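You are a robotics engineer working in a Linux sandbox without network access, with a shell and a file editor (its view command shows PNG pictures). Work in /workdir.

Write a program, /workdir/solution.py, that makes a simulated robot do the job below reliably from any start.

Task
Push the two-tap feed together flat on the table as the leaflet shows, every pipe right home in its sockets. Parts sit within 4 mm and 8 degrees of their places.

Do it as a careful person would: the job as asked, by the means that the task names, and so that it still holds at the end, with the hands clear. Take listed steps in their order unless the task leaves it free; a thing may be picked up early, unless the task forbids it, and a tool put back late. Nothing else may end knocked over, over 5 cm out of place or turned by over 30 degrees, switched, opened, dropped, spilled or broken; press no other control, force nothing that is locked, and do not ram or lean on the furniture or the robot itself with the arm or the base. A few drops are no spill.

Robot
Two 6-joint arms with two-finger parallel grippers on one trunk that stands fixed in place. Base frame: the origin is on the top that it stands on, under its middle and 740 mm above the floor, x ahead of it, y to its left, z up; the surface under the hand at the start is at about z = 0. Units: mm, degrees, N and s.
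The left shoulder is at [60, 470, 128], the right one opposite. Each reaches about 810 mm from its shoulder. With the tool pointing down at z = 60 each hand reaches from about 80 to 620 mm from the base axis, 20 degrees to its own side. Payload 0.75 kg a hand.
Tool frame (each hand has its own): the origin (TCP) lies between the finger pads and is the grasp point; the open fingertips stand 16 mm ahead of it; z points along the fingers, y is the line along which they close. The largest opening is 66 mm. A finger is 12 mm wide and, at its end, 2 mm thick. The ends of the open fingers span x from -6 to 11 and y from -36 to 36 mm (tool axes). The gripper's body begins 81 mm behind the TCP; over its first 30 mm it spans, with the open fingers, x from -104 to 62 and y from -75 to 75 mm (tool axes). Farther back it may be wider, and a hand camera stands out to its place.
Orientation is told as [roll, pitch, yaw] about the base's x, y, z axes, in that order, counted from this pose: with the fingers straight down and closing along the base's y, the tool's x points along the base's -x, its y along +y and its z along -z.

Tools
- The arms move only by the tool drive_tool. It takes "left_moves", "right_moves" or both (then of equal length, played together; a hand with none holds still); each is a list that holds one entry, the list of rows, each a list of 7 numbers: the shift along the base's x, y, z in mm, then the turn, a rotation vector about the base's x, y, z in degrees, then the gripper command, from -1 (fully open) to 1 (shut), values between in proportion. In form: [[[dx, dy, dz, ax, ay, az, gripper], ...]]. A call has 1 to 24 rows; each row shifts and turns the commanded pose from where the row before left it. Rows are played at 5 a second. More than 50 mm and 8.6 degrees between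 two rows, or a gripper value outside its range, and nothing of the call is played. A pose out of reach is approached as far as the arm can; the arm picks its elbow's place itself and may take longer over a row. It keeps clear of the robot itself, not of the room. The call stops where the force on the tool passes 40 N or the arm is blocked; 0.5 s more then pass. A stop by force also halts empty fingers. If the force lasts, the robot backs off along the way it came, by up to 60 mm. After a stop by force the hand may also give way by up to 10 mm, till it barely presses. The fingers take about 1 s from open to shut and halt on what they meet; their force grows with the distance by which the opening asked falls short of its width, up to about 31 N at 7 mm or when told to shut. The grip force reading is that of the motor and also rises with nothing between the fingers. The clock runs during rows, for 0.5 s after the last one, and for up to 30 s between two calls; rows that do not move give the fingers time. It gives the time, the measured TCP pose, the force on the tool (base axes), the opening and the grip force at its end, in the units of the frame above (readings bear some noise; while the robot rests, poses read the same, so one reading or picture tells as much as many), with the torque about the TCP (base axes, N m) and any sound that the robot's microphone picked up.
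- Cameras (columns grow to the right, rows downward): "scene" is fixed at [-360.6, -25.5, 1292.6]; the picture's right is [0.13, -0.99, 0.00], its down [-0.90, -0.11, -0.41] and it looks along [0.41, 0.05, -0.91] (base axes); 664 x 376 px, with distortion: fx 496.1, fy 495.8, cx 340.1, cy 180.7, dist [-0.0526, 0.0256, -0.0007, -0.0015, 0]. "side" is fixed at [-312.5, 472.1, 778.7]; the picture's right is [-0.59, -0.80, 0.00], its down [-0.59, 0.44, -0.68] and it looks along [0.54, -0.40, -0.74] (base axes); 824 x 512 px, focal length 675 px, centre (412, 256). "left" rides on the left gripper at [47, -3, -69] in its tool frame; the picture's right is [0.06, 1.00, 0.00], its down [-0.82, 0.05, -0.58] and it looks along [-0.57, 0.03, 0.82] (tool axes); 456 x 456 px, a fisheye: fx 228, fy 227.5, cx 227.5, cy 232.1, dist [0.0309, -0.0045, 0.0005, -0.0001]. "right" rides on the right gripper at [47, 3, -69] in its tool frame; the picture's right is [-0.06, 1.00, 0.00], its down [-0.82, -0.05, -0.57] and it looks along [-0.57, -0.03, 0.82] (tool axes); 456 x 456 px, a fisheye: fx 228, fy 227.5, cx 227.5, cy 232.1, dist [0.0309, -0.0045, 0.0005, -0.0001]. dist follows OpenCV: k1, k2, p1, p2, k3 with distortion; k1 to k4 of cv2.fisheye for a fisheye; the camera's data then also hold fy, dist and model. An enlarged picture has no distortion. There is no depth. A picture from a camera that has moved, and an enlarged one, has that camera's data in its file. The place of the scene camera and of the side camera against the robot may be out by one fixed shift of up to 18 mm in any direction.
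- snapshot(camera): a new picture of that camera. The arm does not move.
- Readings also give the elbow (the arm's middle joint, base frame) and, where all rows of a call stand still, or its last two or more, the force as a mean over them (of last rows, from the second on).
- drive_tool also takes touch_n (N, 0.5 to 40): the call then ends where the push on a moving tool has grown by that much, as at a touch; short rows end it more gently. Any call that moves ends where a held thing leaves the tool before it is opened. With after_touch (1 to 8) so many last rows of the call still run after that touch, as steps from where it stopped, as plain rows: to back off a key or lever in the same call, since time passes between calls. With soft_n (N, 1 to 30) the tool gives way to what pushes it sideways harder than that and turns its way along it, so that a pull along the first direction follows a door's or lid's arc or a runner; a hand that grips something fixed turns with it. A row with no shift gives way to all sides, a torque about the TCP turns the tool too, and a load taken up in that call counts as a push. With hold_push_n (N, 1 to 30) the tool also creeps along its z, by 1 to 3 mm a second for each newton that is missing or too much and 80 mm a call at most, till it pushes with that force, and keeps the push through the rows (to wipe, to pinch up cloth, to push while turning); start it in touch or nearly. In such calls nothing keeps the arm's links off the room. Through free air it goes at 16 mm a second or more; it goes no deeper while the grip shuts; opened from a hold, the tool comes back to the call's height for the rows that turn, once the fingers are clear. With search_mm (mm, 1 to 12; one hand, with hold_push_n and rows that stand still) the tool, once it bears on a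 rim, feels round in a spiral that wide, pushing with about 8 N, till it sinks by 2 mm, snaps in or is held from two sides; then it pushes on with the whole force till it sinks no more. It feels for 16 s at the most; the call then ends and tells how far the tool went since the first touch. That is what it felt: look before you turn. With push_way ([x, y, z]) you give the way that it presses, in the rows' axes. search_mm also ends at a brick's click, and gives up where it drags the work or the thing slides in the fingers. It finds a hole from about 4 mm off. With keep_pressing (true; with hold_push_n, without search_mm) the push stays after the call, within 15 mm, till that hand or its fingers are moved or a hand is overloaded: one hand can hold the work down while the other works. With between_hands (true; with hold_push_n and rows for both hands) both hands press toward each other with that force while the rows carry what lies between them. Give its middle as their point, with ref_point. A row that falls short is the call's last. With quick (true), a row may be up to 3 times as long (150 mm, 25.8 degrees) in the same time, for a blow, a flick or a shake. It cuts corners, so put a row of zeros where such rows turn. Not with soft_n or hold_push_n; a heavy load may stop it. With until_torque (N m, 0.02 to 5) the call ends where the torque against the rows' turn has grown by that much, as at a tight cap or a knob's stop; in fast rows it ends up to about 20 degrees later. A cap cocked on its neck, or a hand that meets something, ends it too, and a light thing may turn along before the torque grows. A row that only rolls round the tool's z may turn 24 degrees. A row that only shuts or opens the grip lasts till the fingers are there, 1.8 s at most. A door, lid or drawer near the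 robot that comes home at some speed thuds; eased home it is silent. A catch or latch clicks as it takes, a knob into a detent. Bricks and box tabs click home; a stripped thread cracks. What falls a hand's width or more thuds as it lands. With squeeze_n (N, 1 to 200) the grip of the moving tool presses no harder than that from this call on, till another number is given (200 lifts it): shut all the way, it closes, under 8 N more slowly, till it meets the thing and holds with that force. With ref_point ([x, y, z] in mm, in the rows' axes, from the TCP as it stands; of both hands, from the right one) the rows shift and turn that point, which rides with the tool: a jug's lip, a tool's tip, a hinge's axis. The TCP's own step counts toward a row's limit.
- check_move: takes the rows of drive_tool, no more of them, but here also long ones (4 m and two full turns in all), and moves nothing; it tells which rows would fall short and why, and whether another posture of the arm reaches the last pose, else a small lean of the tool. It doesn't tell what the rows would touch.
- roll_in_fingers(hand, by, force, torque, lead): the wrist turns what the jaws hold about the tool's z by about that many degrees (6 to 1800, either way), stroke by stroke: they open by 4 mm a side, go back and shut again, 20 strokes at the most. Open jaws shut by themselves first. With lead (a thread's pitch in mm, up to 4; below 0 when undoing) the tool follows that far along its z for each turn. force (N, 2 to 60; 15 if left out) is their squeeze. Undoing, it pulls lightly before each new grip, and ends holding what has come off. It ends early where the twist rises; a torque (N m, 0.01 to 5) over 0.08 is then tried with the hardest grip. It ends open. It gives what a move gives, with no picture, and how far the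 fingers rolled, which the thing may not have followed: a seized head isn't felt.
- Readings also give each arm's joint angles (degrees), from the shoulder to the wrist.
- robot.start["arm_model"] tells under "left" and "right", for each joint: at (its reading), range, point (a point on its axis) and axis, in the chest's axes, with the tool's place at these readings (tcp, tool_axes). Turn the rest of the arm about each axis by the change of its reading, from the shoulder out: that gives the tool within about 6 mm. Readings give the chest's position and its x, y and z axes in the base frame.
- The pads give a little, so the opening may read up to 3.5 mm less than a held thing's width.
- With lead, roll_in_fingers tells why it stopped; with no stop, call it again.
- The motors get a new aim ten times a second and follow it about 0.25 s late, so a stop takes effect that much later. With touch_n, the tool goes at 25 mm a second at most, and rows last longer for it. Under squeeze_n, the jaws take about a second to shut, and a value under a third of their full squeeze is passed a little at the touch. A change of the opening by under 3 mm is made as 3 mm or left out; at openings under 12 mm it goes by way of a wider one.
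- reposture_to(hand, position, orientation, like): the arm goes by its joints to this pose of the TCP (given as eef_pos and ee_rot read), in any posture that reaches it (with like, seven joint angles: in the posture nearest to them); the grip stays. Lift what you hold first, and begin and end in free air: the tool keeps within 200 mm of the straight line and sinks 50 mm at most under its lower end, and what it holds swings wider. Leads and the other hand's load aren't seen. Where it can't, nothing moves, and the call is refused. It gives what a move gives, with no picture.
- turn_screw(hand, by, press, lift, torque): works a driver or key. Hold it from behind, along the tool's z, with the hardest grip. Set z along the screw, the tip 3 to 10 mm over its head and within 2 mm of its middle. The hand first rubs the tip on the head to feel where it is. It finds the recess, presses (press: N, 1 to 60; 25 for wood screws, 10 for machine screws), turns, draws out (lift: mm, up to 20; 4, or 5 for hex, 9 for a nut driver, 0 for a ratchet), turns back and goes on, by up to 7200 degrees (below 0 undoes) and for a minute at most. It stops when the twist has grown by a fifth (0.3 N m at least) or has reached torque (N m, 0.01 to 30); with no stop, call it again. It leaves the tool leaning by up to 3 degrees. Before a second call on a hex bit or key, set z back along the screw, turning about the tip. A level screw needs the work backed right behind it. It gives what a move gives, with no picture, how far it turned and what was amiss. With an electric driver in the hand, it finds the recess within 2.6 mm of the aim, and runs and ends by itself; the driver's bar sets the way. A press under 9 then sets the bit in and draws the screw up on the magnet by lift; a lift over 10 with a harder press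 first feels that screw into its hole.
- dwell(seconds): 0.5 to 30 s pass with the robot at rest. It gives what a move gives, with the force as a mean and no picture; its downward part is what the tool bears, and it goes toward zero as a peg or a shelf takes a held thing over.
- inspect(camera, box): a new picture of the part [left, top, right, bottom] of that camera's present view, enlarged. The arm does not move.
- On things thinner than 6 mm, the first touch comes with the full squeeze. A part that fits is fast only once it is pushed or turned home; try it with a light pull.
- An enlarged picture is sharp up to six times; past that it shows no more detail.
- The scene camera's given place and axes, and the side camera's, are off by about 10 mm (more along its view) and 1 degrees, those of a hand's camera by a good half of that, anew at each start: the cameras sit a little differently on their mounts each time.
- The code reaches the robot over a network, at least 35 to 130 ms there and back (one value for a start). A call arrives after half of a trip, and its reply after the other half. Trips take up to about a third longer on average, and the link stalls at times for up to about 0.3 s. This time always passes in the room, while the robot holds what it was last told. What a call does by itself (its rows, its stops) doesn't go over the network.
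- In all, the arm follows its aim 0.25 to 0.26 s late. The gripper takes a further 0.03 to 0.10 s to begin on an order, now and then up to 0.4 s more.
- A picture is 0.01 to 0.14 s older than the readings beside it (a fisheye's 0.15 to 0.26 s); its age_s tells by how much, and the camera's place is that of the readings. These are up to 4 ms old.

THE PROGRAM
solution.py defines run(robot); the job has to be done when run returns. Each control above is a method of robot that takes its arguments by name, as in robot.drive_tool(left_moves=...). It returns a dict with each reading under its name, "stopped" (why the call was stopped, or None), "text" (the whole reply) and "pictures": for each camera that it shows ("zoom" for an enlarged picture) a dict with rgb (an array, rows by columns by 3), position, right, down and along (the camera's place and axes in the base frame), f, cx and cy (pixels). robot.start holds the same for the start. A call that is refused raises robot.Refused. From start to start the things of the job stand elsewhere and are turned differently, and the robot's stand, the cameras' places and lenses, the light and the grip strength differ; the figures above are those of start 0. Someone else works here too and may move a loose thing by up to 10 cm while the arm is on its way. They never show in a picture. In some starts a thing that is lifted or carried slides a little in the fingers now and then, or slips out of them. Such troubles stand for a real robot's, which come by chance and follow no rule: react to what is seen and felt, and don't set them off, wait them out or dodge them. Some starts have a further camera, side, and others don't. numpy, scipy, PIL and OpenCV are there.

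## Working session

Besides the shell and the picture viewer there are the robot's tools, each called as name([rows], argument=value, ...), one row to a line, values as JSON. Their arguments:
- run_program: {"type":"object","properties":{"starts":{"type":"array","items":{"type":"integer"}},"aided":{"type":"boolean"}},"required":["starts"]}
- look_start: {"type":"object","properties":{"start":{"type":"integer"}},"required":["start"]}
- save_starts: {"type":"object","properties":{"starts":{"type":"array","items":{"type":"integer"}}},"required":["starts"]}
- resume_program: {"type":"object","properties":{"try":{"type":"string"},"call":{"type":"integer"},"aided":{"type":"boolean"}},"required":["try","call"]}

Start 0 reads:
t: 0.0
left_eef_pos: [392.5, 305.7, 221.5]
left_ee_rot: [0.3, 0.7, -0.1]
left_contact_force: [-0.6, -1.0, 0.1]
left_moment: [0.0, -0.01, 0.02]
left_grip_width: 66.0
left_grip_force: 0.0
left_joint angles: [26.3, 2.7, 0.0, 88.0, 0.0, 90.1, 26.2]
left_elbow: [125.9, 437.0, 425.1]
right_eef_pos: [288.4, -15.5, 219.7]
right_ee_rot: [-0.9, 0.4, 0.1]
right_contact_force: [-0.7, -0.7, 0.5]
right_moment: [0.03, 0.01, 0.02]
right_grip_width: 66.0
right_grip_force: 0.2
right_joint angles: [63.3, 35.8, 0.0, 38.2, 0.1, 107.0, 63.1]
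right_elbow: [160.0, -270.0, 336.9]
chest position: [0.1, 0.2, 128.2]
chest axes: [[1.0, -0.0002, 0.0], [0.0002, 1.0, 0.0], [0.0, 0.0, 1.0]]
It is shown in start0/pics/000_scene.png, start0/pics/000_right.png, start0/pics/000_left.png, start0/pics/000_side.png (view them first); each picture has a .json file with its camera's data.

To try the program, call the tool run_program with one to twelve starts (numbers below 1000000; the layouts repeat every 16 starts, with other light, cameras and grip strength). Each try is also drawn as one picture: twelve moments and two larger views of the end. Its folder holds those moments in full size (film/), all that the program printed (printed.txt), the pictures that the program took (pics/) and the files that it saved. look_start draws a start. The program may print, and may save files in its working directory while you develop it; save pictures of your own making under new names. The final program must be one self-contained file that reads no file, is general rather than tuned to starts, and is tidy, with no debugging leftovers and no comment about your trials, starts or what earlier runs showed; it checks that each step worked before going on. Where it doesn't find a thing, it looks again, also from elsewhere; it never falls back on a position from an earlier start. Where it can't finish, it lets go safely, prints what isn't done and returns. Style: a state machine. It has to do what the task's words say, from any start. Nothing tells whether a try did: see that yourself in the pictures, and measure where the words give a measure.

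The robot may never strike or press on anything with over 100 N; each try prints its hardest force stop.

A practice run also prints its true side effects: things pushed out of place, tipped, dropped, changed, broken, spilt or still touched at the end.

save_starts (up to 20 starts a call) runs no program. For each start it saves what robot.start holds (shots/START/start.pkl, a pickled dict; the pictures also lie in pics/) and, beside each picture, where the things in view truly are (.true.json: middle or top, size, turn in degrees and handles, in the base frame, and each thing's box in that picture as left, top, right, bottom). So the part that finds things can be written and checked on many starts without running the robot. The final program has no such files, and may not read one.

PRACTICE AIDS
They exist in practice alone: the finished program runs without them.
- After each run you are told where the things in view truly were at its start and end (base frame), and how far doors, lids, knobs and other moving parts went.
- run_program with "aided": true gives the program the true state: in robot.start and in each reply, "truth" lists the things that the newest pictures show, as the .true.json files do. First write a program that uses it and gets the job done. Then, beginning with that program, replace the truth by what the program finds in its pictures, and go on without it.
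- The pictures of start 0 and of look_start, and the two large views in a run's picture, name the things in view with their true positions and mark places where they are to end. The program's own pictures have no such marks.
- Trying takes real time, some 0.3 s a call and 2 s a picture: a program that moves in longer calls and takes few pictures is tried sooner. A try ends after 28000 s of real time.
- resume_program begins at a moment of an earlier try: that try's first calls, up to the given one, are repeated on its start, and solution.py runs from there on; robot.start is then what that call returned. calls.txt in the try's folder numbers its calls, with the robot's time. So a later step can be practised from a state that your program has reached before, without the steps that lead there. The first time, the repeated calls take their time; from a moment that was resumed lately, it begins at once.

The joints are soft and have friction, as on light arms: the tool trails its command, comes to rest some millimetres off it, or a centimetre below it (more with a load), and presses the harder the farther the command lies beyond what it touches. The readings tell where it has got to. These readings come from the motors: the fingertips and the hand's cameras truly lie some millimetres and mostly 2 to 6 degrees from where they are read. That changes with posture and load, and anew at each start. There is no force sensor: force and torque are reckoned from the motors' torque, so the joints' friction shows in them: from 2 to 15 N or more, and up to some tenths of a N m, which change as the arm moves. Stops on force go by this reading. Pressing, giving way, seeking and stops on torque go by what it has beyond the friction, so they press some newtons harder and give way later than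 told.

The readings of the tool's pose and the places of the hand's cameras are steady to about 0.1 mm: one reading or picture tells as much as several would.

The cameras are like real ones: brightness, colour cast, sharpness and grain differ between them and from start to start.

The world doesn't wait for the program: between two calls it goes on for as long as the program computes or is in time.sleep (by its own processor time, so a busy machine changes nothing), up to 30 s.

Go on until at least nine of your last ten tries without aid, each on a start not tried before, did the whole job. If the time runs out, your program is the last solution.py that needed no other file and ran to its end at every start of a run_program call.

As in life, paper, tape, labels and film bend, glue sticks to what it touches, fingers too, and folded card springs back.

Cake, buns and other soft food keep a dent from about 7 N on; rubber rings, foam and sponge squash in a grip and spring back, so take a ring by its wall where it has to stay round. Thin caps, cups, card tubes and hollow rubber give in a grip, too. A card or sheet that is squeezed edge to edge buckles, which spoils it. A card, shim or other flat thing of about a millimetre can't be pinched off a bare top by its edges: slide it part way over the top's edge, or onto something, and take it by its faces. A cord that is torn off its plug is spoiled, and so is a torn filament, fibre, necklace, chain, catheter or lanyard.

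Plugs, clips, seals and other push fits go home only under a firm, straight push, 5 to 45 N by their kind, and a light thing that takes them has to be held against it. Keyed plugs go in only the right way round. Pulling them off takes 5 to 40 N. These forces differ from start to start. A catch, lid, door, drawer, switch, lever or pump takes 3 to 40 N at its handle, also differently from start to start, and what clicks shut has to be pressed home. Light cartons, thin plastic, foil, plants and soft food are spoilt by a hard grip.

```bash
cd /workdir; ls -laR . | head -50; nproc; free -g; python3 -c "import cv2, numpy, scipy; print(cv2.__version__, numpy.__version__, scipy.__version__)"; pip list 2>/dev/null | head -80
```

```text
.:
total 16
drwxr-xr-x  4 agent agent 4096 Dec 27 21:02 .
drwxr-xr-x 22 root  root  4096 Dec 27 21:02 ..
drwxr-xr-x  2 agent agent 4096 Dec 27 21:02 pics
drwxr-xr-x  3 agent agent 4096 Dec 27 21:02 start0

./pics:
total 8
drwxr-xr-x 2 agent agent 4096 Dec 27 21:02 .
drwxr-xr-x 4 agent agent 4096 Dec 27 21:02 ..

./start0:
total 12
drwxr-xr-x 3 agent agent 4096 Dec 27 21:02 .
drwxr-xr-x 4 agent agent 4096 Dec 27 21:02 ..
drwxr-xr-x 2 agent agent 4096 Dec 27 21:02 pics

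./start0/pics:
total 1540
drwxr-xr-x 2 agent agent   4096 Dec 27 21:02 .
drwxr-xr-x 3 agent agent   4096 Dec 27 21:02 ..
-rw-r--r-- 1 agent agent    271 Jan  1  1970 000_left.json
-rw-r--r-- 1 agent agent 250301 Jan  1  1970 000_left.png
-rw-r--r-- 1 agent agent    273 Jan  1  1970 000_right.json
-rw-r--r-- 1 agent agent 311646 Jan  1  1970 000_right.png
-rw-r--r-- 1 agent agent    275 Jan  1  1970 000_scene.json
-rw-r--r-- 1 agent agent 318807 Jan  1  1970 000_scene.png
-rw-r--r-- 1 agent agent    197 Jan  1  1970 000_side.json
-rw-r--r-- 1 agent agent 659670 Jan  1  1970 000_side.png
2
               total        used        free      shared  buff/cache   available
Mem:               3           0           3           0           0           3
Swap:              0           0           0
4.12.0 2.3.5 1.16.1
```

View /workdir/start0/pics/000_scene.png

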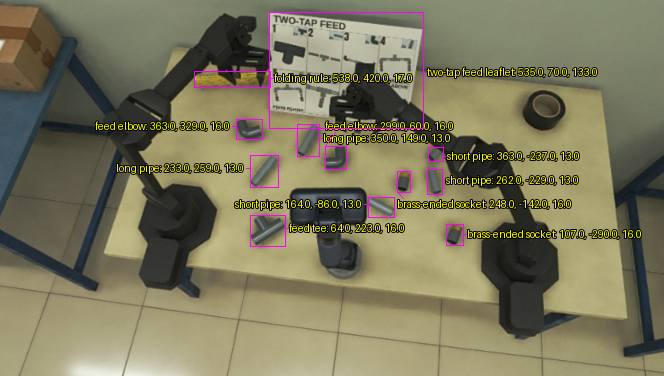

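View /workdir/start0/pics/000_side.png

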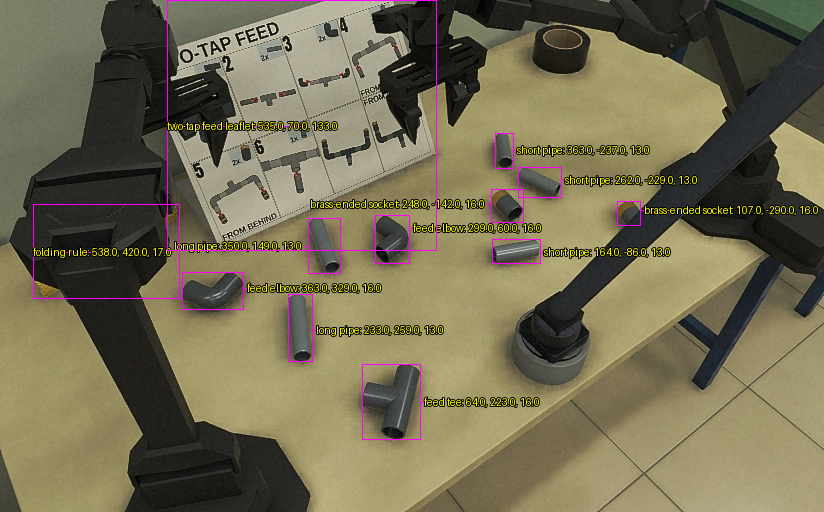

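View /workdir/start0/pics/000_left.png

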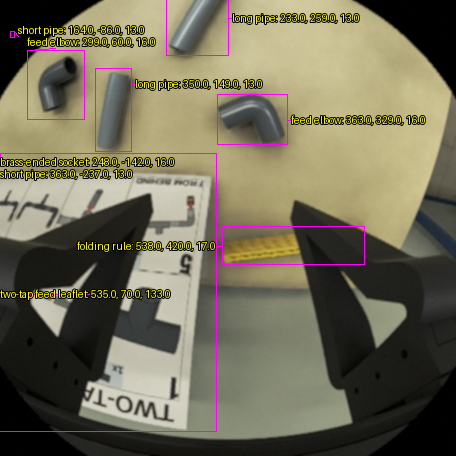

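View /workdir/start0/pics/000_right.png

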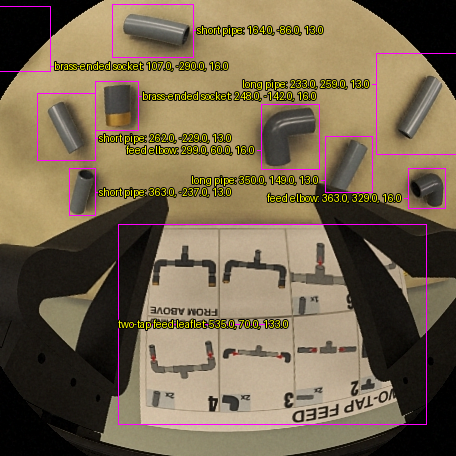

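save_starts(starts=[0,1,2,3,4,5,6,7,8,9,10,11,12,13,14,15])

```text
shots/0: start.pkl, pics/000_scene.true.json, pics/000_right.true.json, pics/000_left.true.json, pics/000_side.true.json
shots/1: start.pkl, pics/000_scene.true.json, pics/000_right.true.json, pics/000_left.true.json, pics/000_side.true.json
shots/2: start.pkl, pics/000_scene.true.json, pics/000_right.true.json, pics/000_left.true.json, pics/000_side.true.json
shots/3: start.pkl, pics/000_scene.true.json, pics/000_right.true.json, pics/000_left.true.json, pics/000_side.true.json
shots/4: start.pkl, pics/000_scene.true.json, pics/000_right.true.json, pics/000_left.true.json, pics/000_side.true.json
shots/5: start.pkl, pics/000_scene.true.json, pics/000_right.true.json, pics/000_left.true.json, pics/000_side.true.json
shots/6: start.pkl, pics/000_scene.true.json, pics/000_right.true.json, pics/000_left.true.json, pics/000_side.true.json
shots/7: start.pkl, pics/000_scene.true.json, pics/000_right.true.json, pics/000_left.true.json, pics/000_side.true.json
shots/8: start.pkl, pics/000_scene.true.json, pics/000_right.true.json, pics/000_left.true.json, pics/000_side.true.json
shots/9: start.pkl, pics/000_scene.true.json, pics/000_right.true.json, pics/000_left.true.json, pics/000_side.true.json
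shots/10: start.pkl, pics/000_scene.true.json, pics/000_right.true.json, pics/000_left.true.json, pics/000_side.true.json
shots/11: start.pkl, pics/000_scene.true.json, pics/000_right.true.json, pics/000_left.true.json, pics/000_side.true.json
shots/12: start.pkl, pics/000_scene.true.json, pics/000_right.true.json, pics/000_left.true.json, pics/000_side.true.json
shots/13: start.pkl, pics/000_scene.true.json, pics/000_right.true.json, pics/000_left.true.json, pics/000_side.true.json
shots/14: start.pkl, pics/000_scene.true.json, pics/000_right.true.json, pics/000_left.true.json, pics/000_side.true.json
shots/15: start.pkl, pics/000_scene.true.json, pics/000_right.true.json, pics/000_left.true.json, pics/000_side.true.json
```

```bash
cd /workdir; cat start0/pics/*.json; ls -R shots | head -40; python3 --version; python3 -c "
import pkgutil
print([m.name for m in pkgutil.iter_modules() if not m.name.startswith('_')])"; which gcc g++ cc
```

```text
{"position": [346.1, 303.1, 290.6], "right": [-0.0602, 0.9982, 0.0057], "down": [0.8236, 0.0465, 0.5652], "along": [0.564, 0.0388, -0.8249], "f": 228.0, "cx": 227.5, "cy": 232.1, "fy": 227.5, "dist": [0.0309, -0.0045, 0.0005, -0.0001], "model": "fisheye", "age_s": 0.188}{"position": [242.1, -11.5, 287.4], "right": [0.0555, 0.9983, -0.0155], "down": [0.8215, -0.0369, 0.569], "along": [0.5676, -0.0444, -0.8221], "f": 228.0, "cx": 227.5, "cy": 232.1, "fy": 227.5, "dist": [0.0309, -0.0045, 0.0005, -0.0001], "model": "fisheye", "age_s": 0.161}{"position": [-360.6, -25.5, 1292.6], "right": [0.1252, -0.9921, 0.0], "down": [-0.9049, -0.1142, -0.41], "along": [0.4068, 0.0513, -0.9121], "f": 496.1, "cx": 340.1, "cy": 180.7, "fy": 495.8, "dist": [-0.0526, 0.0256, -0.0007, -0.0015, 0], "model": "radial", "age_s": 0.048}{"position": [-312.5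, 472.1, 778.7], "right": [-0.5949, -0.8038, 0.0], "down": [-0.5914, 0.4378, -0.6772], "along": [0.5443, -0.4029, -0.7358], "f": 675.2, "cx": 412.0, "cy": 256.0, "age_s": 0.047}shots:
0
1
10
11
12
13
14
15
2
3
4
5
6
7
8
9

shots/0:
pics
start.pkl

shots/0/pics:
000_left.json
000_left.png
000_left.true.json
000_right.json
000_right.png
000_right.true.json
000_scene.json
000_scene.png
000_scene.true.json
000_side.json
000_side.png
000_side.true.json

shots/1:
pics
start.pkl

Python 3.13.15
['cv2', 'robot_link', 'abc', 'antigravity', 'argparse', 'ast', 'asyncio', 'base64', 'bdb', 'bisect', 'bz2', 'cProfile', 'calendar', 'cmd', 'code', 'codecs', 'codeop', 'collections', 'colorsys', 'compileall', 'concurrent', 'configparser', 'contextlib', 'contextvars', 'copy', 'copyreg', 'csv', 'ctypes', 'curses', 'dataclasses', 'datetime', 'dbm', 'decimal', 'difflib', 'dis', 'doctest', 'email', 'encodings', 'ensurepip', 'enum', 'filecmp', 'fileinput', 'fnmatch', 'fractions', 'ftplib', 'functools', 'genericpath', 'getopt', 'getpass', 'gettext', 'glob', 'graphlib', 'gzip', 'hashlib', 'heapq', 'hmac', 'html', 'http', 'idlelib', 'imaplib', 'importlib', 'inspect', 'io', 'ipaddress', 'json', 'keyword', 'linecache', 'locale', 'logging', 'lzma', 'mailbox', 'mimetypes', 'modulefinder', 'multiprocessing', 'netrc', 'ntpath', 'nturl2path', 'numbers', 'opcode', 'operator', 'optparse', 'os', 'pathlib', 'pdb', 'pickle', 'pickletools', 'pkgutil', 'platform', 'plistlib', 'poplib', 'posixpath', 'pprint', 'profile', 'pstats', 'pty', 'py_compile', 'pyclbr', 'pydoc', 'pydoc_data', 'queue', 'quopri', 'random', 're', 'reprlib', 'rlcompleter', 'runpy', 'sched', 'secrets', 'selectors', 'shelve', 'shlex', 'shutil', 'signal', 'site', 'smtplib', 'socket', 'socketserver', 'sqlite3', 'sre_compile', 'sre_constants', 'sre_parse',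 'ssl', 'stat', 'statistics', 'string', 'stringprep', 'struct', 'subprocess', 'symtable', 'sysconfig', 'tabnanny', 'tarfile', 'tempfile', 'test', 'textwrap', 'this', 'threading', 'timeit', 'tkinter', 'token', 'tokenize', 'tomllib', 'trace', 'traceback', 'tracemalloc', 'tty', 'turtle', 'turtledemo', 'types', 'typing', 'unittest', 'urllib', 'uuid', 'venv', 'warnings', 'wave', 'weakref', 'webbrowser', 'wsgiref', 'xml', 'xmlrpc', 'zipapp', 'zipfile', 'zipimport', 'zoneinfo', 'array', 'binascii', 'cmath', 'fcntl', 'grp', 'math', 'mmap', 'pyexpat', 'readline', 'resource', 'select', 'syslog', 'termios', 'unicodedata', 'xxlimited', 'xxlimited_35', 'xxsubtype', 'zlib', 'OpenGL', 'PIL', 'absl', 'etils', 'fsspec', 'glfw', 'importlib_resources', 'mujoco', 'numpy', 'scipy', 'typing_extensions', 'zipp']which: no gcc in (/usr/local/sbin:/usr/local/bin:/usr/sbin:/usr/bin:/sbin:/bin)
which: no g++ in (/usr/local/sbin:/usr/local/bin:/usr/sbin:/usr/bin:/sbin:/bin)
which: no cc in (/usr/local/sbin:/usr/local/bin:/usr/sbin:/usr/bin:/sbin:/bin)
```

```bash
cd /workdir; cat shots/0/pics/000_scene.true.json; echo; python3 -c "
import pickle
d=pickle.load(open('shots/0/start.pkl','rb'))
for k,v in d.items():
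    if k=='pictures':
        for c,p in v.items():
            print(c,{a:(b if a!='rgb' else b.shape) for a,b in p.items()})
    else: print(k, repr(v))
"
```

```text
{"time_s": 0.0, "things": [{"name": "feed tee", "centre": [64.0, 223.0, 16.0], "size": [92.0, 63.0, 32.0], "yaw": -48.0, "tilt": 0, "foot_top_z": [0.0, 32.0], "box": [250, 215, 285, 246]}, {"name": "long pipe", "centre": [350.0, 149.0, 13.0], "size": [26.0, 26.0, 100.0], "yaw": -107.0, "tilt": 90, "foot_top_z": [0.0, 26.0], "box": [297, 124, 319, 156]}, {"name": "feed elbow", "centre": [363.0, 329.0, 16.0], "size": [63.0, 63.0, 32.0], "yaw": -63.0, "tilt": 0, "foot_top_z": [0.0, 32.0], "box": [236, 119, 262, 139]}, {"name": "short pipe", "centre": [262.0, -229.0, 13.0], "size": [26.0, 26.0, 70.0], "yaw": -74.0, "tilt": 90, "foot_top_z": [0.0, 26.0], "box": [427, 169, 442, 194]}, {"name": "brass-ended socket", "centre": [248.0, -142.0, 16.0], "size": [32.0, 32.0, 48.0], "yaw": -98.0, "tilt": 90, "foot_top_z": [0.0, 32.0], "box": [397, 171, 410, 192]}, {"name": "long pipe", "centre": [233.0, 259.0, 13.0], "size": [26.0, 26.0, 100.0], "yaw": -115.0, "tilt": 90, "foot_top_z": [0.0, 26.0], "box": [250, 155, 278, 187]}, {"name": "feed elbow", "centre": [299.0, 60.0, 16.0], "size": [63.0, 63.0, 32.0], "yaw": 11.0, "tilt": 0, "foot_top_z": [0.0, 32.0], "box": [325, 146, 346, 169]}, {"name": "short pipe", "centre": [363.0, -237.0, 13.0], "size": [26.0, 26.0, 70.0], "yaw": -126.0, "tilt": 90, "foot_top_z": [0.0, 26.0], "box": [428, 147, 443, 161]}, {"name": "brass-ended socket", "centre": [107.0, -290.0, 16.0], "size": [32.0, 32.0, 48.0], "yaw": -109.0, "tilt": 90, "foot_top_z": [0.0, 32.0], "box": [446, 224, 463, 245]}, {"name": "short pipe", "centre": [164.0, -86.0, 13.0], "size": [26.0, 26.0, 70.0], "yaw": -172.0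, "tilt": 90, "foot_top_z": [0.0, 26.0], "box": [368, 197, 394, 217]}, {"name": "folding rule", "centre": [538.0, 420.0, 17.0], "size": [235.0, 17.0, 34.0], "yaw": -78.0, "tilt": 0, "foot_top_z": [0.0, 34.0], "box": [194, 71, 270, 87]}, {"name": "two-tap feed leaflet", "centre": [535.0, 70.0, 133.0], "size": [420.0, 193.0, 265.0], "yaw": -91.0, "tilt": 0, "foot_top_z": [0.0, 265.0], "box": [269, 12, 423, 128]}]}
stopped None
text 't: 0.0\nleft_eef_pos: [392.5, 305.7, 221.5]\nleft_ee_rot: [0.3, 0.7, -0.1]\nleft_contact_force: [-0.6, -1.0, 0.1]\nleft_moment: [0.0, -0.01, 0.02]\nleft_grip_width: 66.0\nleft_grip_force: 0.0\nleft_joint angles: [26.3, 2.7, 0.0, 88.0, 0.0, 90.1, 26.2]\nleft_elbow: [125.9, 437.0, 425.1]\nright_eef_pos: [288.4, -15.5, 219.7]\nright_ee_rot: [-0.9, 0.4, 0.1]\nright_contact_force: [-0.7, -0.7, 0.5]\nright_moment: [0.03, 0.01, 0.02]\nright_grip_width: 66.0\nright_grip_force: 0.2\nright_joint angles: [63.3, 35.8, 0.0, 38.2, 0.1, 107.0, 63.1]\nright_elbow: [160.0, -270.0, 336.9]\nchest position: [0.1, 0.2, 128.2]\nchest axes: [[1.0, -0.0002, 0.0], [0.0002, 1.0, 0.0], [0.0, 0.0, 1.0]]'
t 0.0
left_eef_pos [392.5, 305.7, 221.5]
left_ee_rot [0.3, 0.7, -0.1]
left_contact_force [-0.6, -1.0, 0.1]
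left_moment [0.0, -0.01, 0.02]
left_grip_width 66.0
left_grip_force 0.0
left_joint angles [26.3, 2.7, 0.0, 88.0, 0.0, 90.1, 26.2]
left_elbow [125.9, 437.0, 425.1]
right_eef_pos [288.4, -15.5, 219.7]
right_ee_rot [-0.9, 0.4, 0.1]
right_contact_force [-0.7, -0.7, 0.5]
right_moment [0.03, 0.01, 0.02]
right_grip_width 66.0
right_grip_force 0.2
right_joint angles [63.3, 35.8, 0.0, 38.2, 0.1, 107.0, 63.1]
right_elbow [160.0, -270.0, 336.9]
chest position [0.1, 0.2, 128.2]
chest axes [[1.0, -0.0002, 0.0], [0.0002, 1.0, 0.0], [0.0, 0.0, 1.0]]
scene {'position': array([-360.6,  -25.5, 1292.6]), 'right': array([ 0.1252, -0.9921,  0.    ]), 'down': array([-0.9049, -0.1142, -0.41  ]), 'along': array([ 0.4068,  0.0513, -0.9121]), 'f': 496.1, 'cx': 340.1, 'cy': 180.7, 'fy': 495.8, 'dist': array([-0.0526,  0.0256, -0.0007, -0.0015,  0.    ]), 'model': 'radial', 'age_s': 0.048, 'rgb': (376, 664, 3)}
right {'position': array([242.1, -11.5, 287.4]), 'right': array([ 0.0555,  0.9983, -0.0155]), 'down': array([ 0.8215, -0.0369,  0.569 ]), 'along': array([ 0.5676, -0.0444, -0.8221]), 'f': 228.0, 'cx': 227.5, 'cy': 232.1, 'fy': 227.5, 'dist': array([ 0.0309, -0.0045,  0.0005, -0.0001]), 'model': 'fisheye', 'age_s': 0.161, 'rgb': (456, 456, 3)}
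left {'position': array([346.1, 303.1, 290.6]), 'right': array([-0.0602,  0.9982,  0.0057]), 'down': array([0.8236, 0.0465, 0.5652]), 'along': array([ 0.564 ,  0.0388, -0.8249]), 'f': 228.0, 'cx': 227.5, 'cy': 232.1, 'fy': 227.5, 'dist': array([ 0.0309, -0.0045,  0.0005, -0.0001]), 'model': 'fisheye', 'age_s': 0.188, 'rgb': (456, 456, 3)}
side {'position': array([-312.5,  472.1,  778.7]), 'right': array([-0.5949, -0.8038,  0.    ]), 'down': array([-0.5914,  0.4378, -0.6772]), 'along': array([ 0.5443, -0.4029, -0.7358]), 'f': 675.2, 'cx': 412.0, 'cy': 256.0, 'age_s': 0.047, 'rgb': (512, 824, 3)}
arm_model {'left': {'at': [26.29, 2.68, 0.0, 88.03, 0.04, 90.08, 26.19], 'range': [[-175.0, 175.0], [-104.0, 70.0], [0.0, 0.0], [2.0, 178.0], [-175.0, 175.0], [-105.0, 126.0], [-175.0, 175.0]], 'point': [[60.0, 470.0, -48.0], [60.0, 470.0, 0.0], [60.0, 470.0, 0.0], [125.9, 437.4, 296.9], [305.2, 348.8, 294.4], [394.9, 304.6, 293.2], [393.5, 305.1, 188.4]], 'axis': [[0.0, 0.0, -1.0], [0.443, 0.8965, 0.0], [0.0, 0.0, 0.0], [0.443, 0.8965, 0.0], [-0.8965, 0.4429, 0.0125], [0.4429, 0.8965, -0.0007], [0.0128, -0.0055, 0.9999]], 'slides': [False, False, False, False, False, False, False], 'tcp': [392.4, 305.7, 93.4], 'tool_axes': [[-0.9999, 0.001, 0.012], [0.0011, 1.0, 0.0055], [-0.012, 0.0055, -0.9999]]}, 'right': {'at': [63.31, 35.78, 0.0, 38.23, 0.05, 106.98, 63.12], 'range': [[-175.0, 175.0], [-104.0, 70.0], [0.0, 0.0], [2.0, 178.0], [-175.0, 175.0], [-105.0, 126.0], [-175.0, 175.0]], 'point': [[60.0, -470.0, -48.0], [60.0, -470.0, 0.0], [60.0, -470.0, 0.0], [160.5, -270.1, 208.6], [246.8, -98.3, 263.7], [290.0, -12.4, 291.2], [289.1, -14.0, 186.5]], 'axis': [[0.0, 0.0, 1.0], [-0.8935, 0.4491, 0.0], [0.0, 0.0, 0.0], [-0.8935, 0.4491, 0.0], [0.4318, 0.8589, 0.2755], [-0.8936, 0.4489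, 0.0009], [-0.0086, -0.0151, -0.9998]], 'slides': [False, False, False, False, False, False, False], 'tcp': [288.4, -15.5, 91.5], 'tool_axes': [[-1.0, -0.0028, 0.0078], [-0.0029, 0.9999, -0.0151], [-0.0078, -0.0151, -0.9999]]}}
```

```bash
cd /workdir; mkdir -p tmp; python3 -c "
import pickle, numpy as np, cv2
for g in range(4):
    ims=[]
    for s in range(4*g,4*g+4):
        d=pickle.load(open(f'shots/{s}/start.pkl','rb'))
        im=d['pictures']['scene']['rgb'].copy()
        print(s, im.shape, list(d['pictures']), d['pictures']['scene']['position'], d['left_eef_pos'], d['right_eef_pos'])
        im=cv2.resize(im,None,fx=1.5,fy=1.5,interpolation=cv2.INTER_CUBIC)
        cv2.putText(im,str(s),(10,30),0,1,(255,0,0),2)
        ims.append(im)
    m=np.vstack([np.hstack(ims[:2]),np.hstack(ims[2:])])
    cv2.imwrite(f'tmp/sc{g}.png',m[...,::-1])
"
```

```text
0 (376, 664, 3) ['scene', 'right', 'left', 'side'] [-360.6  -25.5 1292.6] [392.5, 305.7, 221.5] [288.4, -15.5, 219.7]
1 (376, 664, 3) ['scene', 'right', 'left', 'side'] [ 343.3 -222.   999.9] [315.8, 158.1, 221.1] [321.2, -145.5, 264.6]
2 (376, 664, 3) ['scene', 'right', 'left', 'side'] [-140.3 -334.2 1285.1] [318.7, 151.0, 221.0] [341.0, -89.5, 220.5]
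3 (376, 664, 3) ['scene', 'right', 'left', 'side'] [  -6.6  -20.8 1020.2] [331.8, 117.8, 220.5] [264.6, -112.4, 221.3]
4 (376, 664, 3) ['scene', 'right', 'left', 'side'] [ 316.9  152.2 1025.7] [322.6, 142.6, 221.1] [319.8, -147.3, 258.8]
5 (376, 664, 3) ['scene', 'right', 'left', 'side'] [ 547.3  -35.7 1382.6] [396.8, 471.3, 282.6] [373.3, -336.6, 288.2]
6 (376, 664, 3) ['scene', 'right', 'left', 'side'] [  36.3  -10.3 1032.2] [315.6, 157.2, 250.7] [337.8, -101.8, 251.3]
7 (376, 664, 3) ['scene', 'right', 'left', 'side'] [-117.2  306.8 1029.6] [396.1, 306.1, 221.8] [350.5, -38.6, 219.7]
8 (376, 664, 3) ['scene', 'right', 'left', 'side'] [ 253.3 -256.  1025.8] [287.7, 5.7, 219.5] [382.3, -311.9, 221.6]
9 (376, 664, 3) ['scene', 'right', 'left', 'side'] [ -32.    72.7 1021.2] [335.1, 110.9, 260.5] [292.4, -198.1, 271.2]
10 (376, 664, 3) ['scene', 'right', 'left', 'side'] [-29.9  17.5 993.1] [371.7, 188.2, 221.2] [280.3, -69.6, 271.3]
11 (376, 664, 3) ['scene', 'right', 'left', 'side'] [ -30.6 -289.3  953.5] [351.2, 30.4, 219.0] [412.4, -368.8, 248.3]
12 (376, 664, 3) ['scene', 'right', 'left', 'side'] [-168.7  -80.6  986.3] [340.9, 89.3, 220.1] [300.9, -184.5, 278.5]
13 (376, 664, 3) ['scene', 'right', 'left', 'side'] [ -41.8 -244.  1017.8] [288.2, 9.8, 219.8] [363.7, -376.3, 285.5]
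14 (376, 664, 3) ['scene', 'right', 'left', 'side'] [-297.7   -3.2 1277.5] [332.6, 116.5, 220.4] [300.4, -185.3, 298.5]
15 (376, 664, 3) ['scene', 'right', 'left', 'side'] [ -66.6  324.4 1034.2] [395.6, 469.6, 203.6] [289.4, -302.6, 347.9]
```

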